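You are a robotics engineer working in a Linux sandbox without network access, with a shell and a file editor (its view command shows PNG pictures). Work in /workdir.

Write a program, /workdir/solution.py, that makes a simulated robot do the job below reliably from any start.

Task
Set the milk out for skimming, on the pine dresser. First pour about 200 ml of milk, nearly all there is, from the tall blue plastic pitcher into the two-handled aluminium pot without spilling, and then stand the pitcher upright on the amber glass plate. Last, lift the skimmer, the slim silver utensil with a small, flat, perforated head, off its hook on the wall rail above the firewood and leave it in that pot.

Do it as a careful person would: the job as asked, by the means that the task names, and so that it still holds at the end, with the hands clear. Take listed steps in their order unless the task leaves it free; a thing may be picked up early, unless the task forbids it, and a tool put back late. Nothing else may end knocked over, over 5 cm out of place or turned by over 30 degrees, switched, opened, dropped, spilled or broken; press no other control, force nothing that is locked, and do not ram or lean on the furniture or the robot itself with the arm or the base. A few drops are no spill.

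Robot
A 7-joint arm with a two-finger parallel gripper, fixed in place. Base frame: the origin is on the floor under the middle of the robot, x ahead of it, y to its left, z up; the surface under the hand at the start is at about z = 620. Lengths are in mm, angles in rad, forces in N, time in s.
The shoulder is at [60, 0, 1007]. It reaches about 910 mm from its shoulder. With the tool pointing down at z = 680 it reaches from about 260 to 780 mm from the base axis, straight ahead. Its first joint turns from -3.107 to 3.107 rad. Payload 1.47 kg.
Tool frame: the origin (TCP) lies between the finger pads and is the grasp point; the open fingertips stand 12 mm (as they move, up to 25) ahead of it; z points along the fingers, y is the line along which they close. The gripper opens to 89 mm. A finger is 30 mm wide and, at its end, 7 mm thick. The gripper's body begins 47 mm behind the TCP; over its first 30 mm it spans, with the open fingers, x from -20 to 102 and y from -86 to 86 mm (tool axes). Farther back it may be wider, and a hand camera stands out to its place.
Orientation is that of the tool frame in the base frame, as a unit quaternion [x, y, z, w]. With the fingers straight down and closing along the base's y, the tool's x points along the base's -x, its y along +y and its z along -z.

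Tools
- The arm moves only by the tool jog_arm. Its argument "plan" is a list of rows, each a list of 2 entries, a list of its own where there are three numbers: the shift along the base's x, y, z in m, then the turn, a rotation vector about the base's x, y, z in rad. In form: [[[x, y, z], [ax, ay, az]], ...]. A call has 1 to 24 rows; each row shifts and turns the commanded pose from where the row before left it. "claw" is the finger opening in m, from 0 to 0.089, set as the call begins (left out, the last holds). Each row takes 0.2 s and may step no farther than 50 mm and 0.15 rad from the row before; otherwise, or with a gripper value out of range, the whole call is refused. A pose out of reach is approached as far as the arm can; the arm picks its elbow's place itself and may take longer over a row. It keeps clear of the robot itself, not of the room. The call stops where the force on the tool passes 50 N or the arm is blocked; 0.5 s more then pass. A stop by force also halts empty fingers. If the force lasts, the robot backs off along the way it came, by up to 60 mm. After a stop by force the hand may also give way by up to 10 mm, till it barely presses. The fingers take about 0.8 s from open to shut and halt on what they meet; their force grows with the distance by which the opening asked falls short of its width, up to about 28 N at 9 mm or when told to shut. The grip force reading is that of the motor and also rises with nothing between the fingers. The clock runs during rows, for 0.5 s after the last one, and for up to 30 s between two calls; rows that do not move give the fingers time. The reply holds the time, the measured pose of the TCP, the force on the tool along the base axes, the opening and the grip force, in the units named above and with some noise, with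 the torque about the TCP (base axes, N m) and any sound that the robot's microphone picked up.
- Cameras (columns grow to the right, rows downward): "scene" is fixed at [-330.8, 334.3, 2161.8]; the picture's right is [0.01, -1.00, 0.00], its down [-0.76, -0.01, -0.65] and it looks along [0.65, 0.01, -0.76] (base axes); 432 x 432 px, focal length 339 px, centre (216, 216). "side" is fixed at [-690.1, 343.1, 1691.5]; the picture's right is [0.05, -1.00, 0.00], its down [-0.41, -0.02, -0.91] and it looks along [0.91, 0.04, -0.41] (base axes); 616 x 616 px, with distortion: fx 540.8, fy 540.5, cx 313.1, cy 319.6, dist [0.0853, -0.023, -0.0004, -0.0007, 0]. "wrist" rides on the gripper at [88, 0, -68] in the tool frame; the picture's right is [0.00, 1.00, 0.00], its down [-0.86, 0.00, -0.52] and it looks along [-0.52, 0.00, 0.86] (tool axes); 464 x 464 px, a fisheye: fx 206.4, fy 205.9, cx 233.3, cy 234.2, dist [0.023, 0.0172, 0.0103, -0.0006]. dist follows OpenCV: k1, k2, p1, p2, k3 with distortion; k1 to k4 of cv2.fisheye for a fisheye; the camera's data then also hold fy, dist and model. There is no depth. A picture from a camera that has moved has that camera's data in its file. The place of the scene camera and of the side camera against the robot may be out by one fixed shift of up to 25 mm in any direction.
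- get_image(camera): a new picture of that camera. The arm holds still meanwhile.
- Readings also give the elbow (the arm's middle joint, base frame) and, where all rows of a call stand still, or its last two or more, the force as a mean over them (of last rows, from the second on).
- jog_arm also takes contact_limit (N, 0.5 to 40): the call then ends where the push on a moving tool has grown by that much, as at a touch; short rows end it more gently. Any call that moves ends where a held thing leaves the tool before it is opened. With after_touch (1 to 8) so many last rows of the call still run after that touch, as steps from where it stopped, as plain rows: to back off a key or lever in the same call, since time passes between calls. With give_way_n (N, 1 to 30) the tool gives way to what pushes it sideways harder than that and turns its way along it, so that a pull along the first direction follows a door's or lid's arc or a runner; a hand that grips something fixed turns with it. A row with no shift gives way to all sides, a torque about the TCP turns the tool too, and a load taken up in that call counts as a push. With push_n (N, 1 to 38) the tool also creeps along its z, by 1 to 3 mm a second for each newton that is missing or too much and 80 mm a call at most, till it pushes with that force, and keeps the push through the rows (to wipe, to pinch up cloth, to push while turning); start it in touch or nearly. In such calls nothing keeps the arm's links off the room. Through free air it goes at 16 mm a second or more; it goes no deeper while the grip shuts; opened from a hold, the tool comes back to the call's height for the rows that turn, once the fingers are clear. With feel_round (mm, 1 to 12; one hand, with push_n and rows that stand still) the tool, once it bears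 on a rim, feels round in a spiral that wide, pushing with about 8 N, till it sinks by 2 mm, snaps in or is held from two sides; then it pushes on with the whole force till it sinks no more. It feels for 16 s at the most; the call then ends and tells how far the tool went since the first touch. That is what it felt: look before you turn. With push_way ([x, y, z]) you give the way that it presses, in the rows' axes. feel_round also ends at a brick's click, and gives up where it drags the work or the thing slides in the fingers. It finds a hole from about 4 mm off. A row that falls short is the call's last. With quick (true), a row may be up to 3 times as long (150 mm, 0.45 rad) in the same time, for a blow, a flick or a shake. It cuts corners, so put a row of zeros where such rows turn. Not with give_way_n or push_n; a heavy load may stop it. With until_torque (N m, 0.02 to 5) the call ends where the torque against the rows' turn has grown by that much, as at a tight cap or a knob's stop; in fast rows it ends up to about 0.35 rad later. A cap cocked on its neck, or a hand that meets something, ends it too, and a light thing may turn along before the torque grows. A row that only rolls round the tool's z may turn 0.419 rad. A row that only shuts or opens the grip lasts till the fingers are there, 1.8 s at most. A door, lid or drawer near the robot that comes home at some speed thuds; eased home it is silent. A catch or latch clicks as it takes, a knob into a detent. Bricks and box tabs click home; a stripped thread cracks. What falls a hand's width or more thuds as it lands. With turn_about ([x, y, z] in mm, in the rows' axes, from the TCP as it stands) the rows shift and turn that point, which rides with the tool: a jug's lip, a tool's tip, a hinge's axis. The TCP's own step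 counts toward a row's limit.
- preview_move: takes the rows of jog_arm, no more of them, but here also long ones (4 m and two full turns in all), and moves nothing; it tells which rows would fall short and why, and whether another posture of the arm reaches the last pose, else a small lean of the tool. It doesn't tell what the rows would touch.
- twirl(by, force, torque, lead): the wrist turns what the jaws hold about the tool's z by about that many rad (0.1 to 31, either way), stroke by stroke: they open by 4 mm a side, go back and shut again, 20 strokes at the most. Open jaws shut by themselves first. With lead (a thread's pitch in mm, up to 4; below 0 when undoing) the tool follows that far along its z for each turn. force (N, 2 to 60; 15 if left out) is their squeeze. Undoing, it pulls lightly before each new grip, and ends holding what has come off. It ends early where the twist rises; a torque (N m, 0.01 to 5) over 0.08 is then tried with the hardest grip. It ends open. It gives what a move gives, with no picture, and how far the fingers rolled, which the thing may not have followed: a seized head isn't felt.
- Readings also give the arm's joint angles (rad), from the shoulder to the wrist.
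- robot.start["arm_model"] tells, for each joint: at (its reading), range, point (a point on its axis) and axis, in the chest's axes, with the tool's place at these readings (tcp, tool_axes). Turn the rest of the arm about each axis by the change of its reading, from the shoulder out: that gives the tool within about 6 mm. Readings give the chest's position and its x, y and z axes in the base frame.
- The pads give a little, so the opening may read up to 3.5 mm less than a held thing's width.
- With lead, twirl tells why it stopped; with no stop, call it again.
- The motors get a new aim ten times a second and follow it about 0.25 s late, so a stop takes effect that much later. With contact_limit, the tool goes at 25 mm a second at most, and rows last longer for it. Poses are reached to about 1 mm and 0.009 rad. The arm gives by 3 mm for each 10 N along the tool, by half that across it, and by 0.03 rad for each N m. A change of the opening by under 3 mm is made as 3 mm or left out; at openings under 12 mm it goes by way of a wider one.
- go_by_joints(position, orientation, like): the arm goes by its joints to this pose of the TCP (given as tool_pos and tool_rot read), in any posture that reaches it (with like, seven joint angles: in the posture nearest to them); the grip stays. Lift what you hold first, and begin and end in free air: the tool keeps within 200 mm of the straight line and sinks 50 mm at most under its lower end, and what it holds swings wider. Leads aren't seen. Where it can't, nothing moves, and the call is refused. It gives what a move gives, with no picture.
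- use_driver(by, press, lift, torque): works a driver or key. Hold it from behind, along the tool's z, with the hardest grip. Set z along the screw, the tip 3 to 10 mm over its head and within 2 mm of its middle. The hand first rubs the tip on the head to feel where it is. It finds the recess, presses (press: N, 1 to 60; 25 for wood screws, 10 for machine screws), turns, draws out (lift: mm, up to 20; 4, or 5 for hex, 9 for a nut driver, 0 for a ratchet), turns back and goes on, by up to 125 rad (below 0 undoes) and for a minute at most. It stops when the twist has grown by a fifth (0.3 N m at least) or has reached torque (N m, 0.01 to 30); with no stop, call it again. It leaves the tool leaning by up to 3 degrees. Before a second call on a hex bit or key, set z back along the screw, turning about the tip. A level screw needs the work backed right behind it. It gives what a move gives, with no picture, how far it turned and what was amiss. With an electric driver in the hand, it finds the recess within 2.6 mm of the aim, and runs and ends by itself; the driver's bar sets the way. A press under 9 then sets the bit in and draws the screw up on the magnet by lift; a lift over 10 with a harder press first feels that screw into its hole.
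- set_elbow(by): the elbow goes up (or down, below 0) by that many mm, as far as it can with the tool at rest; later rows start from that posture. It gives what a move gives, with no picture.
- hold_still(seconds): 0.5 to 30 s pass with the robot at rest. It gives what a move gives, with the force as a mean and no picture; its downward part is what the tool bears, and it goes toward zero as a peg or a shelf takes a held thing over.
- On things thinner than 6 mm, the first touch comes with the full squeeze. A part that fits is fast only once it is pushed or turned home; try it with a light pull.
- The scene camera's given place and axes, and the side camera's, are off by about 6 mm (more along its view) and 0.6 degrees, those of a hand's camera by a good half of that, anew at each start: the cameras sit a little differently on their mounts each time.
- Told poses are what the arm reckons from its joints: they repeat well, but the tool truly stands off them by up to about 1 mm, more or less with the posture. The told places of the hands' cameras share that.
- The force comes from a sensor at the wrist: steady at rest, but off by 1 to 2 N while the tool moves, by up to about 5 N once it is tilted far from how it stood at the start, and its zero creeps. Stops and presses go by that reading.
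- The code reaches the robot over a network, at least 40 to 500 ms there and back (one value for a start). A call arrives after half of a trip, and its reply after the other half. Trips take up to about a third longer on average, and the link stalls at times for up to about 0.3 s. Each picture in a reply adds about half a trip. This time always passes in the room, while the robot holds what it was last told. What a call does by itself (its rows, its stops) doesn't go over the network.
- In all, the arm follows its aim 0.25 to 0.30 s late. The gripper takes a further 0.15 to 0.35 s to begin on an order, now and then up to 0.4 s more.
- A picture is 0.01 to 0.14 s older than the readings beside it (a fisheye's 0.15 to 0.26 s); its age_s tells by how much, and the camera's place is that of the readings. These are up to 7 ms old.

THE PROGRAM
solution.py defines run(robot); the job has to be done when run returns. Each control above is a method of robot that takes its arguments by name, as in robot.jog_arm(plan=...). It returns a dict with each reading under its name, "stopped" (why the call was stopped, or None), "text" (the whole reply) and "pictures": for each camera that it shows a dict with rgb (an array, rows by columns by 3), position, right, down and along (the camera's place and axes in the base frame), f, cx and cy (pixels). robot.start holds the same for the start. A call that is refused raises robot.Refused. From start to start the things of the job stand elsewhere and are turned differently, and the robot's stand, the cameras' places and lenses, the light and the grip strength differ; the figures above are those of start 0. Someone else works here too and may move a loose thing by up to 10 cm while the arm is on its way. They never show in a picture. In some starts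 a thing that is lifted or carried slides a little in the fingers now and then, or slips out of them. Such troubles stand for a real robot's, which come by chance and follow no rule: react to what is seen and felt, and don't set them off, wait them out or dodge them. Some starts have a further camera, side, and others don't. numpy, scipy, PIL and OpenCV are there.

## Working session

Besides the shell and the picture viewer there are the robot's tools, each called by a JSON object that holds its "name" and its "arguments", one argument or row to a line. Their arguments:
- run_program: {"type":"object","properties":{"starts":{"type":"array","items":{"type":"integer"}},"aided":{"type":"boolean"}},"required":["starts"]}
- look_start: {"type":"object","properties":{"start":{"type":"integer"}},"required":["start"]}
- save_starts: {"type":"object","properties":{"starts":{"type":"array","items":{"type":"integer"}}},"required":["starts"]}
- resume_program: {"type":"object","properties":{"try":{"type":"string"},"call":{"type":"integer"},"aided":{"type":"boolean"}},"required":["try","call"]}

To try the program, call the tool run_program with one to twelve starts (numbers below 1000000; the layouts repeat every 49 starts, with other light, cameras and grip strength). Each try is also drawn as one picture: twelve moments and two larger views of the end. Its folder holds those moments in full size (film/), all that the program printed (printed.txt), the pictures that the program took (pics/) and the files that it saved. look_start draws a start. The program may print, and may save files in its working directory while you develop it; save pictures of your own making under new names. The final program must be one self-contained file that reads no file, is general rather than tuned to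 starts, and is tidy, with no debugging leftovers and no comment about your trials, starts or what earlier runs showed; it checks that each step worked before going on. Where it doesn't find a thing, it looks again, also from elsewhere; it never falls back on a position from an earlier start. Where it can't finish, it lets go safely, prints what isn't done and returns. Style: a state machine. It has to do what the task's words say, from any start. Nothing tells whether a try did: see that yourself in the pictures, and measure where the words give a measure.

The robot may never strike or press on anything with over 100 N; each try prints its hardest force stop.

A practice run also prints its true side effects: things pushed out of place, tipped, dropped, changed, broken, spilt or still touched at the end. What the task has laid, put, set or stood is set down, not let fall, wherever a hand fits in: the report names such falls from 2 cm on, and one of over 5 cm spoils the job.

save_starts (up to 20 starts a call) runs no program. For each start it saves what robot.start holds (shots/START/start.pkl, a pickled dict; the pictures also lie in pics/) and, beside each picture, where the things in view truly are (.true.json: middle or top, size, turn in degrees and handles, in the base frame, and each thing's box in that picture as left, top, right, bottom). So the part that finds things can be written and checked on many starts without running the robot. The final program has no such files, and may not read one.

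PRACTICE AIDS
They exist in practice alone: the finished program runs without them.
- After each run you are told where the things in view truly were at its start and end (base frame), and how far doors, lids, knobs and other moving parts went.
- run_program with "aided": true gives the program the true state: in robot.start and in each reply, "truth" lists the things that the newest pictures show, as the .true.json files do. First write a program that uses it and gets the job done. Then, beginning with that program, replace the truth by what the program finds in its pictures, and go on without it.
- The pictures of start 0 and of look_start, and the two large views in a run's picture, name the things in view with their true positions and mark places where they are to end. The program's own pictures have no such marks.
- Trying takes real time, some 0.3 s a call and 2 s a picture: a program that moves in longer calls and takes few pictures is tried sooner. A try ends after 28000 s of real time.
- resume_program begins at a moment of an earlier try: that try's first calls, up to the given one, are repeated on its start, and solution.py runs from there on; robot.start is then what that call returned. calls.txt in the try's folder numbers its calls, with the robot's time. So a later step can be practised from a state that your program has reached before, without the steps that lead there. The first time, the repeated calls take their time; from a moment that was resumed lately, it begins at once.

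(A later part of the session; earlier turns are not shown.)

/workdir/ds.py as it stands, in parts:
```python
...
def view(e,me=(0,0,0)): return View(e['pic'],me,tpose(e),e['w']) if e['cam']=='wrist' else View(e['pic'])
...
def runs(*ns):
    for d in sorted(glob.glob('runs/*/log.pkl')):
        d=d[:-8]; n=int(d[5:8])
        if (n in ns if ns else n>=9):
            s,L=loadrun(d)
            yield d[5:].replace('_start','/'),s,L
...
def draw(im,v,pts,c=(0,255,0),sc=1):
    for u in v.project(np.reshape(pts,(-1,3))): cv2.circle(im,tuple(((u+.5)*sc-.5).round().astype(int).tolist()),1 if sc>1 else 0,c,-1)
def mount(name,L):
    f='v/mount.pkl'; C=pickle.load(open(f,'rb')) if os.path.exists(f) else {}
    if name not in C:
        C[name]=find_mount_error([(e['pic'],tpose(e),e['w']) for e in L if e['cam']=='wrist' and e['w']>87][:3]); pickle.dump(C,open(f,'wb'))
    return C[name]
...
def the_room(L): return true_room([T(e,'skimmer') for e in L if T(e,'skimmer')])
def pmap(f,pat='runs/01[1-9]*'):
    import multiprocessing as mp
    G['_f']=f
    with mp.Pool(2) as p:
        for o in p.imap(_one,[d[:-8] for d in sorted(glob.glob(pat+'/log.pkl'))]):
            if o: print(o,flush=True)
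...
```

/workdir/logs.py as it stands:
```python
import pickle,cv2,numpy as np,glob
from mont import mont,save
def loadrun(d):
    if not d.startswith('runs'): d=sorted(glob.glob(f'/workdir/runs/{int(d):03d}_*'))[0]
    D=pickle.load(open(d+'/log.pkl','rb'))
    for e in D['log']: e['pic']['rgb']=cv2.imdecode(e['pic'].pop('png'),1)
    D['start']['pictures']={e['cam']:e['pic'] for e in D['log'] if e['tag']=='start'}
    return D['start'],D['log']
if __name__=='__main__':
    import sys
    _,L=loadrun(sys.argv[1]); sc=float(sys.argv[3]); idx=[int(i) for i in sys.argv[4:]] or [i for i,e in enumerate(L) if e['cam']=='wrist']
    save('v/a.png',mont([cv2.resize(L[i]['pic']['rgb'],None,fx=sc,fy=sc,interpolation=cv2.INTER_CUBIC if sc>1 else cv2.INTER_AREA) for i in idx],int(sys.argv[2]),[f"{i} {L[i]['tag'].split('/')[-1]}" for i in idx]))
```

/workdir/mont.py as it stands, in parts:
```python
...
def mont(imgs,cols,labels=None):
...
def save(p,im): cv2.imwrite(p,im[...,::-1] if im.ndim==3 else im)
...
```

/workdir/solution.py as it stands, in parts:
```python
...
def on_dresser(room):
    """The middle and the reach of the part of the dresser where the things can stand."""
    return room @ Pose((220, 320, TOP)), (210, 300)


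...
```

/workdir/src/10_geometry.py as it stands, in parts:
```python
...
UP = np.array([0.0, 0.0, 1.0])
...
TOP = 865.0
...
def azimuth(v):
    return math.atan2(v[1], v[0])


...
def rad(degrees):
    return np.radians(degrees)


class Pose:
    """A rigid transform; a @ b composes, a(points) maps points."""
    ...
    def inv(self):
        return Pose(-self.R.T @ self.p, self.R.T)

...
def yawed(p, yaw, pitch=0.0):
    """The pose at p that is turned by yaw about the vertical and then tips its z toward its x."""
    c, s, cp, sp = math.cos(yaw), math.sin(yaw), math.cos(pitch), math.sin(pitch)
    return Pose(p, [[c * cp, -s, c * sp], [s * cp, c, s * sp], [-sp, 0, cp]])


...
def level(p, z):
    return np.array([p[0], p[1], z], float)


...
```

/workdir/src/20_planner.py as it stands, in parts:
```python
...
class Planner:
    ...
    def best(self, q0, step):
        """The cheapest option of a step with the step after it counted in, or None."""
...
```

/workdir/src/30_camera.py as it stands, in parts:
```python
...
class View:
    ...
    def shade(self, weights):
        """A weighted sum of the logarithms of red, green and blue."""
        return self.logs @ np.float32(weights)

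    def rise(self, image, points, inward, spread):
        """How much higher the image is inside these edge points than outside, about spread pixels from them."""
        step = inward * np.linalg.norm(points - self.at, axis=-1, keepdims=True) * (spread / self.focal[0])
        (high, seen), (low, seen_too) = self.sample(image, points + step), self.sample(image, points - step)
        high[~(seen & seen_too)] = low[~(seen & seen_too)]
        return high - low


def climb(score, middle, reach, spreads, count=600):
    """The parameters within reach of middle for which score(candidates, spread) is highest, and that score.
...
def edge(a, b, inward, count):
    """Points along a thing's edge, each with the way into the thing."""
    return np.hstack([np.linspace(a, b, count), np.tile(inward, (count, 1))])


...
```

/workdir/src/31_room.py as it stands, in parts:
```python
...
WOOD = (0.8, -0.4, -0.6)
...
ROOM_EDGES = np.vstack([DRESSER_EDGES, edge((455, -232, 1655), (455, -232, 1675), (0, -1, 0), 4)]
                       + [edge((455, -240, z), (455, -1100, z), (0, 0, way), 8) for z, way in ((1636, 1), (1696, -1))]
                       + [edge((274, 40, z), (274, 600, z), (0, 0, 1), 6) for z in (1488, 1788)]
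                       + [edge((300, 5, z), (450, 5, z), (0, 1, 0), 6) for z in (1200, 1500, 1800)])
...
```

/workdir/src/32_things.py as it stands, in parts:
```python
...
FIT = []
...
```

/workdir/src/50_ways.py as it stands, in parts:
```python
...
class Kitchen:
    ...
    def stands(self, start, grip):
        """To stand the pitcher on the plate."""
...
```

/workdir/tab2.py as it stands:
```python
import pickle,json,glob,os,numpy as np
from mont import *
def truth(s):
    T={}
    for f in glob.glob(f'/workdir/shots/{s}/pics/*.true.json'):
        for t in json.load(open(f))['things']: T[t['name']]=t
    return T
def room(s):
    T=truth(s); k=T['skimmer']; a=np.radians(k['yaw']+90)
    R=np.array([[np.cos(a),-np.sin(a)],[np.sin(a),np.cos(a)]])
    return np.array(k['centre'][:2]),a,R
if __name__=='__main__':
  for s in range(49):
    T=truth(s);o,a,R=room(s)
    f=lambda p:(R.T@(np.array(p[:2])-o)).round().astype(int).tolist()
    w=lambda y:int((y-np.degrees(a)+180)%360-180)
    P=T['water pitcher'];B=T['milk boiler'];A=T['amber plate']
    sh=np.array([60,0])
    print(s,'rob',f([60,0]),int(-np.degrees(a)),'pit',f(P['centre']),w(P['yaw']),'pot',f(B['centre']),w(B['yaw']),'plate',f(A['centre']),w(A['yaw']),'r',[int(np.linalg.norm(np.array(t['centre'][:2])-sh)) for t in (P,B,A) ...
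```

{"name": "run_program", "arguments": {
  "starts": [1029,1056,1046,1068,1042,1051,1053,1031,1034,1037,1059,1074],
  "aided": true
}}

```text
start 1029: the program ran to its end; ended at 31 s after 18 calls; force stops 0; side effects: none; picture: runs/014_start1029/film.png
truly, at the start (base frame, mm): water pitcher middle [44.0, 558.0, 935.0], turned 56.0 degrees; milk boiler middle [243.0, 430.0, 930.0], turned 38.0 degrees; amber plate middle [155.0, 749.0, 877.0], turned 135.0 degrees; skimmer middle [817.0, 138.0, 1453.0], turned -45.0 degrees
truly, at the end (base frame, mm): water pitcher middle [44.0, 558.0, 935.0], turned 56.0 degrees; milk boiler middle [243.0, 430.0, 930.0], turned 38.0 degrees; amber plate middle [155.0, 749.0, 877.0], turned 135.0 degrees; skimmer middle [817.0, 138.0, 1453.0], turned -45.0 degrees; enamel mug middle [361.0, 549.0, 1239.0], turned -45.0 degrees; enamel mug middle [244.0, 666.0, 1239.0], turned -46.0 degrees; enamel mug middle [128.0, 786.0, 1239.0], turned -45.0 degrees
done (about 0 ml poured)
calls 18 pics 9 cpu 1 t 30.5

start 1056: the program ran to its end; ended at 27 s after 18 calls; force stops 0; side effects: none; picture: runs/014_start1056/film.png
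truly, at the start (base frame, mm): water pitcher middle [36.0, 437.0, 935.0], turned -135.0 degrees; milk boiler middle [173.0, 374.0, 930.0], turned 45.0 degrees; amber plate middle [141.0, 663.0, 877.0], turned 155.0 degrees; skimmer middle [817.0, 138.0, 1453.0], turned -45.0 degrees
truly, at the end (base frame, mm): water pitcher middle [36.0, 437.0, 935.0], turned -135.0 degrees; milk boiler middle [173.0, 374.0, 930.0], turned 45.0 degrees; amber plate middle [141.0, 663.0, 877.0], turned 155.0 degrees; skimmer middle [817.0, 138.0, 1453.0], turned -45.0 degrees; enamel mug middle [361.0, 549.0, 1239.0], turned -45.0 degrees; enamel mug middle [244.0, 666.0, 1239.0], turned -46.0 degrees; enamel mug middle [128.0, 786.0, 1239.0], turned -45.0 degrees
done (about 0 ml poured)
calls 18 pics 9 cpu 1 t 26.9

start 1046: the program ran to its end; ended at 29 s after 18 calls; force stops 0; side effects: none; picture: runs/014_start1046/film.png
truly, at the start (base frame, mm): water pitcher middle [-11.0, 651.0, 935.0], turned -53.0 degrees; milk boiler middle [215.0, 371.0, 930.0], turned 25.0 degrees; amber plate middle [153.0, 747.0, 877.0], turned 135.0 degrees; skimmer middle [817.0, 138.0, 1453.0], turned -45.0 degrees
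truly, at the end (base frame, mm): water pitcher middle [-11.0, 651.0, 935.0], turned -53.0 degrees; milk boiler middle [215.0, 371.0, 930.0], turned 25.0 degrees; amber plate middle [153.0, 747.0, 877.0], turned 135.0 degrees; skimmer middle [817.0, 138.0, 1453.0], turned -45.0 degrees; enamel mug middle [361.0, 549.0, 1239.0], turned -45.0 degrees; enamel mug middle [244.0, 666.0, 1239.0], turned -46.0 degrees; enamel mug middle [128.0, 786.0, 1239.0], turned -45.0 degrees
done (about 0 ml poured)
calls 18 pics 9 cpu 1 t 27.9

start 1068: the program ran to its end; ended at 28 s after 18 calls; force stops 0; side effects: none; picture: runs/014_start1068/film.png
truly, at the start (base frame, mm): water pitcher middle [666.0, 133.0, 935.0], turned -64.0 degrees; milk boiler middle [530.0, -197.0, 930.0], turned -13.0 degrees; amber plate middle [817.0, -31.0, 877.0], turned 45.0 degrees; skimmer middle [209.0, -747.0, 1453.0], turned -135.0 degrees; enamel mug middle [737.0, -173.0, 1239.0], turned -136.0 degrees; enamel mug middle [620.0, -291.0, 1239.0], turned -135.0 degrees; enamel mug middle [856.0, -57.0, 1239.0], turned -135.0 degrees
truly, at the end (base frame, mm): water pitcher middle [666.0, 133.0, 935.0], turned -64.0 degrees; milk boiler middle [530.0, -197.0, 930.0], turned -13.0 degrees; amber plate middle [817.0, -31.0, 877.0], turned 45.0 degrees; skimmer middle [209.0, -747.0, 1453.0], turned -135.0 degrees; enamel mug middle [620.0, -291.0, 1239.0], turned -135.0 degrees; enamel mug middle [737.0, -173.0, 1239.0], turned -136.0 degrees; enamel mug middle [856.0, -57.0, 1239.0], turned -135.0 degrees
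done (about 0 ml poured)
calls 18 pics 9 cpu 1 t 27.9

start 1042: the program ran to its end; ended at 26 s after 18 calls; force stops 0; side effects: none; picture: runs/014_start1042/film.png
truly, at the start (base frame, mm): water pitcher middle [661.0, 136.0, 935.0], turned -50.0 degrees; milk boiler middle [604.0, -124.0, 930.0], turned 132.0 degrees; amber plate middle [853.0, -47.0, 877.0], turned 45.0 degrees; skimmer middle [244.0, -711.0, 1453.0], turned -135.0 degrees; enamel mug middle [655.0, -255.0, 1239.0], turned -135.0 degrees; enamel mug middle [772.0, -138.0, 1239.0], turned -136.0 degrees
truly, at the end (base frame, mm): water pitcher middle [661.0, 136.0, 935.0], turned -50.0 degrees; milk boiler middle [604.0, -124.0, 930.0], turned 132.0 degrees; amber plate middle [853.0, -47.0, 877.0], turned 45.0 degrees; skimmer middle [244.0, -711.0, 1453.0], turned -135.0 degrees; enamel mug middle [655.0, -255.0, 1239.0], turned -135.0 degrees; enamel mug middle [772.0, -138.0, 1239.0], turned -136.0 degrees; enamel mug middle [892.0, -21.0, 1239.0], turned -135.0 degrees
done (about 0 ml poured)
calls 18 pics 9 cpu 1 t 26.0

start 1051: the program ran to its end; ended at 30 s after 18 calls; force stops 0; side effects: none; picture: runs/014_start1051/film.png
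truly, at the start (base frame, mm): water pitcher middle [698.0, 259.0, 935.0], turned -131.0 degrees; milk boiler middle [522.0, 47.0, 930.0], turned -36.0 degrees; amber plate middle [822.0, 86.0, 877.0], turned 140.0 degrees; skimmer middle [315.0, -570.0, 1453.0], turned -135.0 degrees; enamel mug middle [726.0, -114.0, 1239.0], turned -135.0 degrees
truly, at the end (base frame, mm): water pitcher middle [698.0, 259.0, 935.0], turned -131.0 degrees; milk boiler middle [522.0, 47.0, 930.0], turned -36.0 degrees; amber plate middle [822.0, 86.0, 877.0], turned 140.0 degrees; skimmer middle [315.0, -570.0, 1453.0], turned -135.0 degrees; enamel mug middle [726.0, -114.0, 1239.0], turned -135.0 degrees; enamel mug middle [843.0, 3.0, 1239.0], turned -136.0 degrees; enamel mug middle [962.0, 120.0, 1239.0], turned -135.0 degrees
done (about 0 ml poured)
calls 18 pics 9 cpu 1 t 29.6

start 1053: the program ran to its end; ended at 33 s after 18 calls; force stops 0; side effects: none; picture: runs/014_start1053/film.png
truly, at the start (base frame, mm): water pitcher middle [643.0, 127.0, 935.0], turned -160.0 degrees; milk boiler middle [565.0, -56.0, 930.0], turned -43.0 degrees; amber plate middle [861.0, -36.0, 877.0], turned 144.0 degrees; skimmer middle [244.0, -711.0, 1453.0], turned -135.0 degrees; enamel mug middle [655.0, -255.0, 1239.0], turned -135.0 degrees; enamel mug middle [772.0, -138.0, 1239.0], turned -136.0 degrees
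truly, at the end (base frame, mm): water pitcher middle [643.0, 127.0, 935.0], turned -160.0 degrees; milk boiler middle [565.0, -56.0, 930.0], turned -43.0 degrees; amber plate middle [861.0, -36.0, 877.0], turned 144.0 degrees; skimmer middle [244.0, -711.0, 1453.0], turned -135.0 degrees; enamel mug middle [655.0, -255.0, 1239.0], turned -135.0 degrees; enamel mug middle [772.0, -138.0, 1239.0], turned -136.0 degrees; enamel mug middle [892.0, -21.0, 1239.0], turned -135.0 degrees
done (about 0 ml poured)
calls 18 pics 9 cpu 1 t 32.3

start 1031: the program ran to its end; ended at 26 s after 18 calls; force stops 0; side effects: none; picture: runs/014_start1031/film.png
truly, at the start (base frame, mm): water pitcher middle [399.0, 608.0, 935.0], turned -179.0 degrees; milk boiler middle [548.0, 252.0, 930.0], turned 58.0 degrees; amber plate middle [649.0, 531.0, 877.0], turned 98.0 degrees; skimmer middle [726.0, -380.0, 1453.0], turned -90.0 degrees
truly, at the end (base frame, mm): water pitcher middle [399.0, 608.0, 935.0], turned -179.0 degrees; milk boiler middle [548.0, 252.0, 930.0], turned 58.0 degrees; amber plate middle [649.0, 531.0, 877.0], turned 98.0 degrees; skimmer middle [726.0, -380.0, 1453.0], turned -90.0 degrees; enamel mug middle [694.0, 233.0, 1239.0], turned -90.0 degrees; enamel mug middle [694.0, 398.0, 1239.0], turned -91.0 degrees; enamel mug middle [696.0, 565.0, 1239.0], turned -90.0 degrees
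done (about 0 ml poured)
calls 18 pics 9 cpu 1 t 25.6

start 1034: the program ran to its end; ended at 25 s after 18 calls; force stops 0; side effects: none; picture: runs/014_start1034/film.png
truly, at the start (base frame, mm): water pitcher middle [382.0, 633.0, 935.0], turned 132.0 degrees; milk boiler middle [415.0, 372.0, 930.0], turned -7.0 degrees; amber plate middle [607.0, 592.0, 877.0], turned -174.0 degrees; skimmer middle [726.0, -280.0, 1453.0], turned -90.0 degrees; iron skillet middle [726.0, -80.0, 1454.0], turned -90.0 degrees
truly, at the end (base frame, mm): water pitcher middle [382.0, 633.0, 935.0], turned 132.0 degrees; milk boiler middle [415.0, 372.0, 930.0], turned -7.0 degrees; amber plate middle [607.0, 592.0, 877.0], turned -174.0 degrees; skimmer middle [726.0, -280.0, 1453.0], turned -90.0 degrees; enamel mug middle [694.0, 333.0, 1239.0], turned -90.0 degrees; enamel mug middle [694.0, 498.0, 1239.0], turned -91.0 degrees; enamel mug middle [696.0, 665.0, 1239.0], turned -90.0 degrees
done (about 0 ml poured)
calls 18 pics 9 cpu 1 t 24.7

start 1037: the program ran to its end; ended at 26 s after 18 calls; force stops 0; side effects: none; picture: runs/014_start1037/film.png
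truly, at the start (base frame, mm): water pitcher middle [379.0, 482.0, 935.0], turned -120.0 degrees; milk boiler middle [508.0, 174.0, 930.0], turned -15.0 degrees; amber plate middle [600.0, 505.0, 877.0], turned 90.0 degrees; skimmer middle [676.0, -430.0, 1453.0], turned -90.0 degrees; enamel mug middle [644.0, 183.0, 1239.0], turned -90.0 degrees; enamel mug middle [644.0, 348.0, 1239.0], turned -91.0 degrees
truly, at the end (base frame, mm): water pitcher middle [379.0, 482.0, 935.0], turned -120.0 degrees; milk boiler middle [508.0, 174.0, 930.0], turned -15.0 degrees; amber plate middle [600.0, 505.0, 877.0], turned 90.0 degrees; skimmer middle [676.0, -430.0, 1453.0], turned -90.0 degrees; enamel mug middle [644.0, 183.0, 1239.0], turned -90.0 degrees; enamel mug middle [644.0, 348.0, 1239.0], turned -91.0 degrees; enamel mug middle [646.0, 515.0, 1239.0], turned -90.0 degrees
done (about 0 ml poured)
calls 18 pics 9 cpu 1 t 25.7

start 1059: the program ran to its end; ended at 27 s after 18 calls; force stops 0; side effects: none; picture: runs/014_start1059/film.png
truly, at the start (base frame, mm): water pitcher middle [350.0, 445.0, 935.0], turned 165.0 degrees; milk boiler middle [416.0, 200.0, 930.0], turned 81.0 degrees; amber plate middle [633.0, 470.0, 877.0], turned 90.0 degrees; skimmer middle [676.0, -430.0, 1453.0], turned -90.0 degrees; enamel mug middle [644.0, 183.0, 1239.0], turned -90.0 degrees; iron skillet middle [676.0, -230.0, 1454.0], turned -90.0 degrees
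truly, at the end (base frame, mm): water pitcher middle [350.0, 445.0, 935.0], turned 165.0 degrees; milk boiler middle [416.0, 200.0, 930.0], turned 81.0 degrees; amber plate middle [633.0, 470.0, 877.0], turned 90.0 degrees; skimmer middle [676.0, -430.0, 1453.0], turned -90.0 degrees; enamel mug middle [644.0, 183.0, 1239.0], turned -90.0 degrees; enamel mug middle [644.0, 348.0, 1239.0], turned -91.0 degrees; enamel mug middle [646.0, 515.0, 1239.0], turned -90.0 degrees
done (about 0 ml poured)
calls 18 pics 9 cpu 1 t 26.4

start 1074: the program ran to its end; ended at 34 s after 18 calls; force stops 0; side effects: none; picture: runs/014_start1074/film.png
truly, at the start (base frame, mm): water pitcher middle [337.0, 470.0, 935.0], turned -145.0 degrees; milk boiler middle [520.0, 195.0, 930.0], turned 142.0 degrees; amber plate middle [636.0, 488.0, 877.0], turned 103.0 degrees; skimmer middle [676.0, -430.0, 1453.0], turned -90.0 degrees; enamel mug middle [644.0, 183.0, 1239.0], turned -90.0 degrees; enamel mug middle [644.0, 348.0, 1239.0], turned -91.0 degrees
truly, at the end (base frame, mm): water pitcher middle [337.0, 470.0, 935.0], turned -145.0 degrees; milk boiler middle [520.0, 195.0, 930.0], turned 142.0 degrees; amber plate middle [636.0, 488.0, 877.0], turned 103.0 degrees; skimmer middle [676.0, -430.0, 1453.0], turned -90.0 degrees; enamel mug middle [644.0, 183.0, 1239.0], turned -90.0 degrees; enamel mug middle [644.0, 348.0, 1239.0], turned -91.0 degrees; enamel mug middle [646.0, 515.0, 1239.0], turned -90.0 degrees
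done (about 0 ml poured)
calls 18 pics 9 cpu 1 t 32.8
```

```bash
cd /workdir && cat > t1.py <<'E'
from ds import *
ims=[]
for n,s,L in runs(14):
    if n[4:] not in('1029','1068','1034'): continue
    room=the_room(L); me=mount(n,L); W=[e for e in L if e['cam']=='wrist']
    for e in W[2:3]:
        im=cv2.resize(e['pic']['rgb'],None,fx=1.5,fy=1.5); draw(im,view(e,me),room(ROOM_EDGES[:,:3]),sc=1.5); ims.append(im)
save('v/a.png',mont(ims[:2],2))
E
OMP_NUM_THREADS=1 python t1.py
```

```text
(no output)
```

View /workdir/v/a.png

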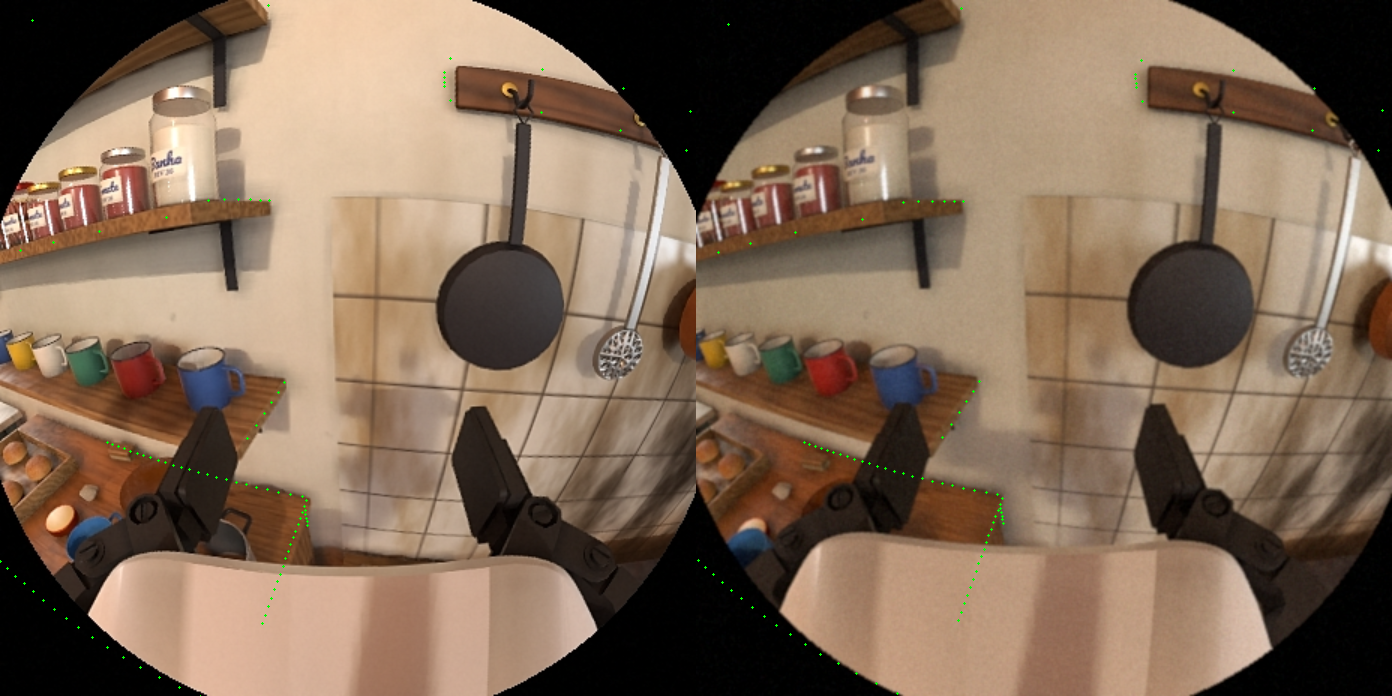

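```bash
cd /workdir && cat > t1.py <<'E'
from ds import *
V=[]
for n,s,L in runs(14):
    room=the_room(L); me=mount(n,L); W=[e for e in L if e['cam']=='wrist']
    for e in W[2:5]: v=view(e,me); V.append((v,v.shade(WOOD),room))
E={'rail end':((455,-245,1642),(455,-245,1680),(0,-1,0),(0,1)),
'rail top':((455,-255,1688),(455,-500,1688),(0,0,-1),(0,2)),
'rail bot':((465,-255,1636),(465,-500,1636),(0,0,1),(0,2)),
's2 back vert':((470,15,1478),(470,15,1497),(-.7,.7,0),(0,1)),
's2 end top':((400,15,1500),(465,15,1500),(0,0,-1),(1,2)),
's2 end bot':((285,15,1475),(465,15,1475),(0,0,1),(1,2)),
's2 front bot':((274,25,1475),(274,300,1475),(0,0,1),(0,2)),
's1 end bot':((285,15,1175),(465,15,1175),(0,.7,.7),(1,2)),
's1 back':((470,20,1200),(470,70,1200),(-.7,0,-.7),(0,2)),
's1 back vert':((470,15,1178),(470,15,1197),(-.7,.7,0),(0,1)),
's3 back':((470,20,1775),(470,300,1775),(-.7,0,.7),(0,2)),
's3 end top':((380,15,1800),(465,15,1800),(0,.7,-.7),(1,2)),
'd back':((463,10,865),(463,150,865),(-.7,0,-.7),(0,2)),
'd vert':((460,7,700),(460,7,835),(-.7,.7,0),(0,1))}
g=np.arange(-24,25,2.)
for name,(a,b,inw,ax) in E.items():
    e=edge(a,b,inw,8); D=np.zeros((len(g),len(g),3)); D[...,ax[0]]=g[:,None]; D[...,ax[1]]=g[None]; D=D.reshape(-1,3)
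    S=np.array([np.tanh(v.rise(im,room(e[:,:3]+D[:,None]),e[:,3:]@room.R.T,1.5)/.5).mean(1) for v,im,room in V])
    m=S.mean(0); i=m.argmax(); print(name,np.array(a)+D[i],round(float(m[i]),2),'nominal',round(float(m[len(m)//2]),2),'by view',np.round(S[:,i].reshape(-1,3).mean(0),2).tolist())
E
OMP_NUM_THREADS=1 python t1.py
```

```text
rail end [ 471. -247. 1642.] 0.45 nominal 0.25 by view [0.550000011920929, 0.5600000023841858, 0.23999999463558197]
rail top [ 479. -255. 1698.] 0.26 nominal 0.24 by view [0.23000000417232513, 0.5600000023841858, 0.0]
rail bot [ 481. -255. 1634.] 0.38 nominal 0.01 by view [0.44999998807907104, 0.6000000238418579, 0.09000000357627869]
s2 back vert [ 462.   13. 1478.] 0.47 nominal 0.4 by view [0.5, 0.5099999904632568, 0.4000000059604645]
s2 end top [ 400.   19. 1502.] 0.52 nominal 0.51 by view [0.5600000023841858, 0.5600000023841858, 0.4300000071525574]
s2 end bot [ 285.   31. 1477.] 0.45 nominal 0.33 by view [0.44999998807907104, 0.5, 0.38999998569488525]
s2 front bot [ 298.   25. 1477.] 0.47 nominal 0.33 by view [0.5099999904632568, 0.38999998569488525, 0.5099999904632568]
s1 end bot [ 285.   15. 1179.] 0.43 nominal 0.4 by view [0.38999998569488525, 0.3400000035762787, 0.550000011920929]
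s1 back [ 458.   20. 1204.] 0.54 nominal 0.43 by view [0.6100000143051147, 0.6100000143051147, 0.4000000059604645]
s1 back vert [ 466.   15. 1178.] 0.49 nominal 0.45 by view [0.47999998927116394, 0.44999998807907104, 0.5199999809265137]
s3 back [ 492.   20. 1785.] 0.05 nominal 0.03 by view [0.03999999910593033, 0.0, 0.10000000149011612]
s3 end top [ 380.    5. 1776.] 0.0 nominal 0.0 by view [0.0, 0.0, 0.0]
d back [477.  10. 847.] 0.41 nominal 0.39 by view [0.5899999737739563, 0.05000000074505806, 0.5899999737739563]
d vert [450.  -1. 700.] 0.32 nominal 0.27 by view [0.25, 0.44999998807907104, 0.25]
```

```bash
cd /workdir && cat > src/31_room.py <<'E'


# ---------------------------------------------------------------- finding the room

WOOD = (0.8, -0.4, -0.6)
# Where the wood ends: round the dresser's top, along the rail and the shelves, and at their ends, against the wall.
DRESSER_EDGES = np.vstack([edge((463, 10, TOP), (463, 700, TOP), (-1, 0, 0), 24),
                           edge((-4, 10, TOP), (-4, 700, TOP), (1, 0, 0), 18),
                           edge((150, -4, TOP), (455, -4, TOP), (0, 1, 0), 18),
                           edge((458, 5, 740), (458, 5, TOP - 35), (-0.7, 0.7, 0), 6)])
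ROOM_EDGES = np.vstack([DRESSER_EDGES]
                       + [edge((457, -250, z), (457, -1100, z), (0, 0, way), 8) for z, way in ((1629, 1), (1688, -1))]
                       + [edge((274, 40, z), (274, 600, z), (0, 0, 1), 6) for z in (1476, 1776)]
                       + [edge((300, 12, z), (450, 12, z), (0, 1, 0), 6) for z in (1200, 1500, 1800)])
WALL_EDGES = np.vstack([edge((458, -246, 1636), (458, -246, 1680), (0, -1, 0), 10),
                        edge((457, -255, 1688), (457, -400, 1688), (0, 0, -1), 5),
                        edge((463, -255, 1629), (463, -400, 1629), (0, 0, 1), 5),
                        edge((400, 17, 1501), (458, 17, 1501), (0, 0, -1), 5),
                        edge((290, 17, 1476), (458, 17, 1476), (0, 0, 1), 6),
                        edge((290, 15, 1178), (458, 15, 1178), (0, 0.7, 0.7), 10),
                        edge((462, 20, 1201), (462, 70, 1201), (-0.7, 0, -0.7), 5),
                        edge((463, 10, TOP), (463, 120, TOP), (-0.7, 0, -0.7), 5), DRESSER_EDGES[-6:]]
                       + [edge((462, 14, z + 3), (462, 14, z + 22), (-0.7, 0.7, 0), 4) for z in (1175, 1475)])


def on_dresser(room):
    """The middle and the reach of the part of the dresser where the things can stand."""
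    return room @ Pose((220, 320, TOP)), (210, 300)


def fit_room(sights, room, reach, spreads, count=600):
    """The room's pose within reach (x, y, degrees) of this one that fits (view, edges) best, and how well in each."""
    def fits(places, spread):
        turns_back = Rotation.from_rotvec(rad(places[:, 2:]) * UP).as_matrix()
        return np.array([np.tanh(view.rise(view.shade(WOOD), (edges[:, :3] - places[:, None] * (1, 1, 0)) @ turns_back,
                                           edges[:, 3:] @ turns_back, spread) / 0.3).mean(1) for view, edges in sights])

    robot = room.inv()
    place, _ = climb(lambda places, spread: fits(places, spread).mean(0),
                     np.array([*robot.p[:2], math.degrees(azimuth(robot.R[:, 0]))]), np.array(reach, float), spreads, count)
    return yawed(level(place, 0), rad(place[2])).inv(), fits(place[None], spreads[-1])[:, 0]


def guess_room(views):
    """The room's rough pose, for a robot that stands within reach of the dresser and the rail."""
    return fit_room([(view, ROOM_EDGES) for view in views], Pose((300, 190, 0)), (170, 320, 100), (22, 18, 14, 10, 8, 6), 3000)[0]


def find_room(wall_view, down_view, guess):
    """The room's pose, or None; only the wall's view tells well how far along the dresser the robot stands."""
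    room, fits = fit_room([(wall_view, WALL_EDGES), (down_view, DRESSER_EDGES)], guess, (70, 330, 8), (14, 10, 6, 4, 3, 2, 2), 2000)
    FIT[:] = fits
    return room if fits.min() > 0.28 else None


def refine_room(views, room):
    """The room's pose near this one that fits the dresser in these views best."""
    return fit_room([(view, DRESSER_EDGES) for view in views], room, (20, 15, 2), (6, 4, 3, 2, 2, 2))[0]
E
cat > t1.py <<'E'
from ds import *
def err(r,room):
    d=room.inv()@r; return np.r_[d((100,200,0))[:2]-(100,200),np.degrees(azimuth(d.R[:,0]))]
def f(n,L,me):
    room=the_room(L); W=[view(e,me) for e in L if e['cam']=='wrist']; F=[view(e) for e in L[:3] if e['cam']!='wrist']
    o=[f'{len(F)} g{err(guess_room(F+W[:2]),room)} g1{err(guess_room(F[:1]+W[:2]),room)}']
    for w,dy in zip(W[2:5],(0,-165,165)):
        r=find_room(w,W[1],room@Pose((15,dy,0))); o.append(f'{r and err(r,room)} {np.round(np.array(FIT)*100)}')
    r=find_room(W[2],W[1],room@Pose((15,400,0))); o.append(f'F{np.round(np.array(FIT)*100)}')
    r=find_room(W[2],W[1],room@Pose((15,-400,0))); o.append(f'F{np.round(np.array(FIT)*100)}')
    o.append(f'ref{err(refine_room(W[5:7],room),room)}')
    return ' '.join(o)
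np.set_printoptions(precision=0)
pmap(f,'runs/014*')
E
OMP_NUM_THREADS=1 python t1.py | sed 's/\. */ /g; s/  */ /g'
```

```text
014/1029 2 g[-7 -8 -1 ] g1[-10 -12 -1 ] [ -4 -11 2 ] [80 46 ] [ -4 -10 1 ] [71 45 ] [ -4 -12 2 ] [62 45 ] F[59 17 ] F[61 26 ] ref[ 1 -4 0 ]
014/1031 2 g[ 11 -10 1 ] g1[ 5 -14 1 ] [-3 -6 1 ] [80 65 ] [-2 -7 1 ] [67 64 ] [-3 -7 1 ] [60 65 ] F[57 17 ] F[61 28 ] ref[-3 4 0 ]
014/1034 2 g[-12 -12 -0 ] g1[ -7 -15 1 ] [-4 -2 1 ] [77 62 ] [-3 -5 1 ] [63 61 ] None [24 63 ] F[60 16 ] F[55 25 ] ref[-3 -3 0 ]
014/1037 2 g[-15 -8 1 ] g1[-15 -10 1 ] [-1 3 0 ] [74 61 ] [-1 3 0 ] [68 59 ] [ 0 -9 1 ] [56 60 ] F[61 12 ] F[61 19 ] ref[-0 5 -0 ]
014/1042 2 g[ -3 -26 2 ] g1[15 -7 -1 ] None [80 17 ] None [71 17 ] None [50 18 ] F[23 36 ] F[56 14 ] ref[0 4 0 ]
014/1046 2 g[-19 -37 3 ] g1[-13 -12 -1 ] [-8 -7 2 ] [80 43 ] [-7 -8 2 ] [71 43 ] [-14 -17 3 ] [62 39 ] F[58 20 ] F[65 25 ] ref[-1 -4 0 ]
014/1051 2 g[-15 -17 2 ] g1[-16 -17 2 ] [-3 -5 1 ] [55 67 ] [-3 -8 1 ] [67 66 ] [-4 -5 1 ] [53 67 ] F[49 19 ] F[47 35 ] ref[2 0 0 ]
014/1053 2 g[10 6 1 ] g1[-19 7 1 ] None [65 26 ] None [70 22 ] None [44 26 ] F[70 5 ] F[50 15 ] ref[10 -8 1 ]
014/1056 2 g[ -4 -22 2 ] g1[ -8 -25 2 ] [-10 -12 2 ] [73 41 ] [-12 -17 3 ] [65 39 ] [-11 -9 2 ] [56 42 ] F[48 21 ] F[58 26 ] ref[-3 -0 1 ]
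014/1059 2 g[ 6 -16 1 ] g1[ 1 -15 2 ] [-0 0 0 ] [76 52 ] [ 1 -1 0 ] [67 51 ] [ 2 -3 1 ] [56 50 ] F[59 16 ] F[55 24 ] ref[3 3 1 ]
014/1068 2 g[ 15 -21 0 ] g1[-25 133 -2 ] [ 1 -5 0 ] [82 38 ] [ 3 -7 1 ] [72 38 ] [-2 -3 -0 ] [53 38 ] F[56 11 ] F[58 10 ] ref[ 3 -10 1 ]
014/1074 2 g[ 2 -16 -0 ] g1[ -8 -25 1 ] [-1 1 -0 ] [75 49 ] [-1 -4 0 ] [69 43 ] [ 2 -1 0 ] [63 47 ] F[58 20 ] F[49 33 ] ref[-1 3 -1 ]
```

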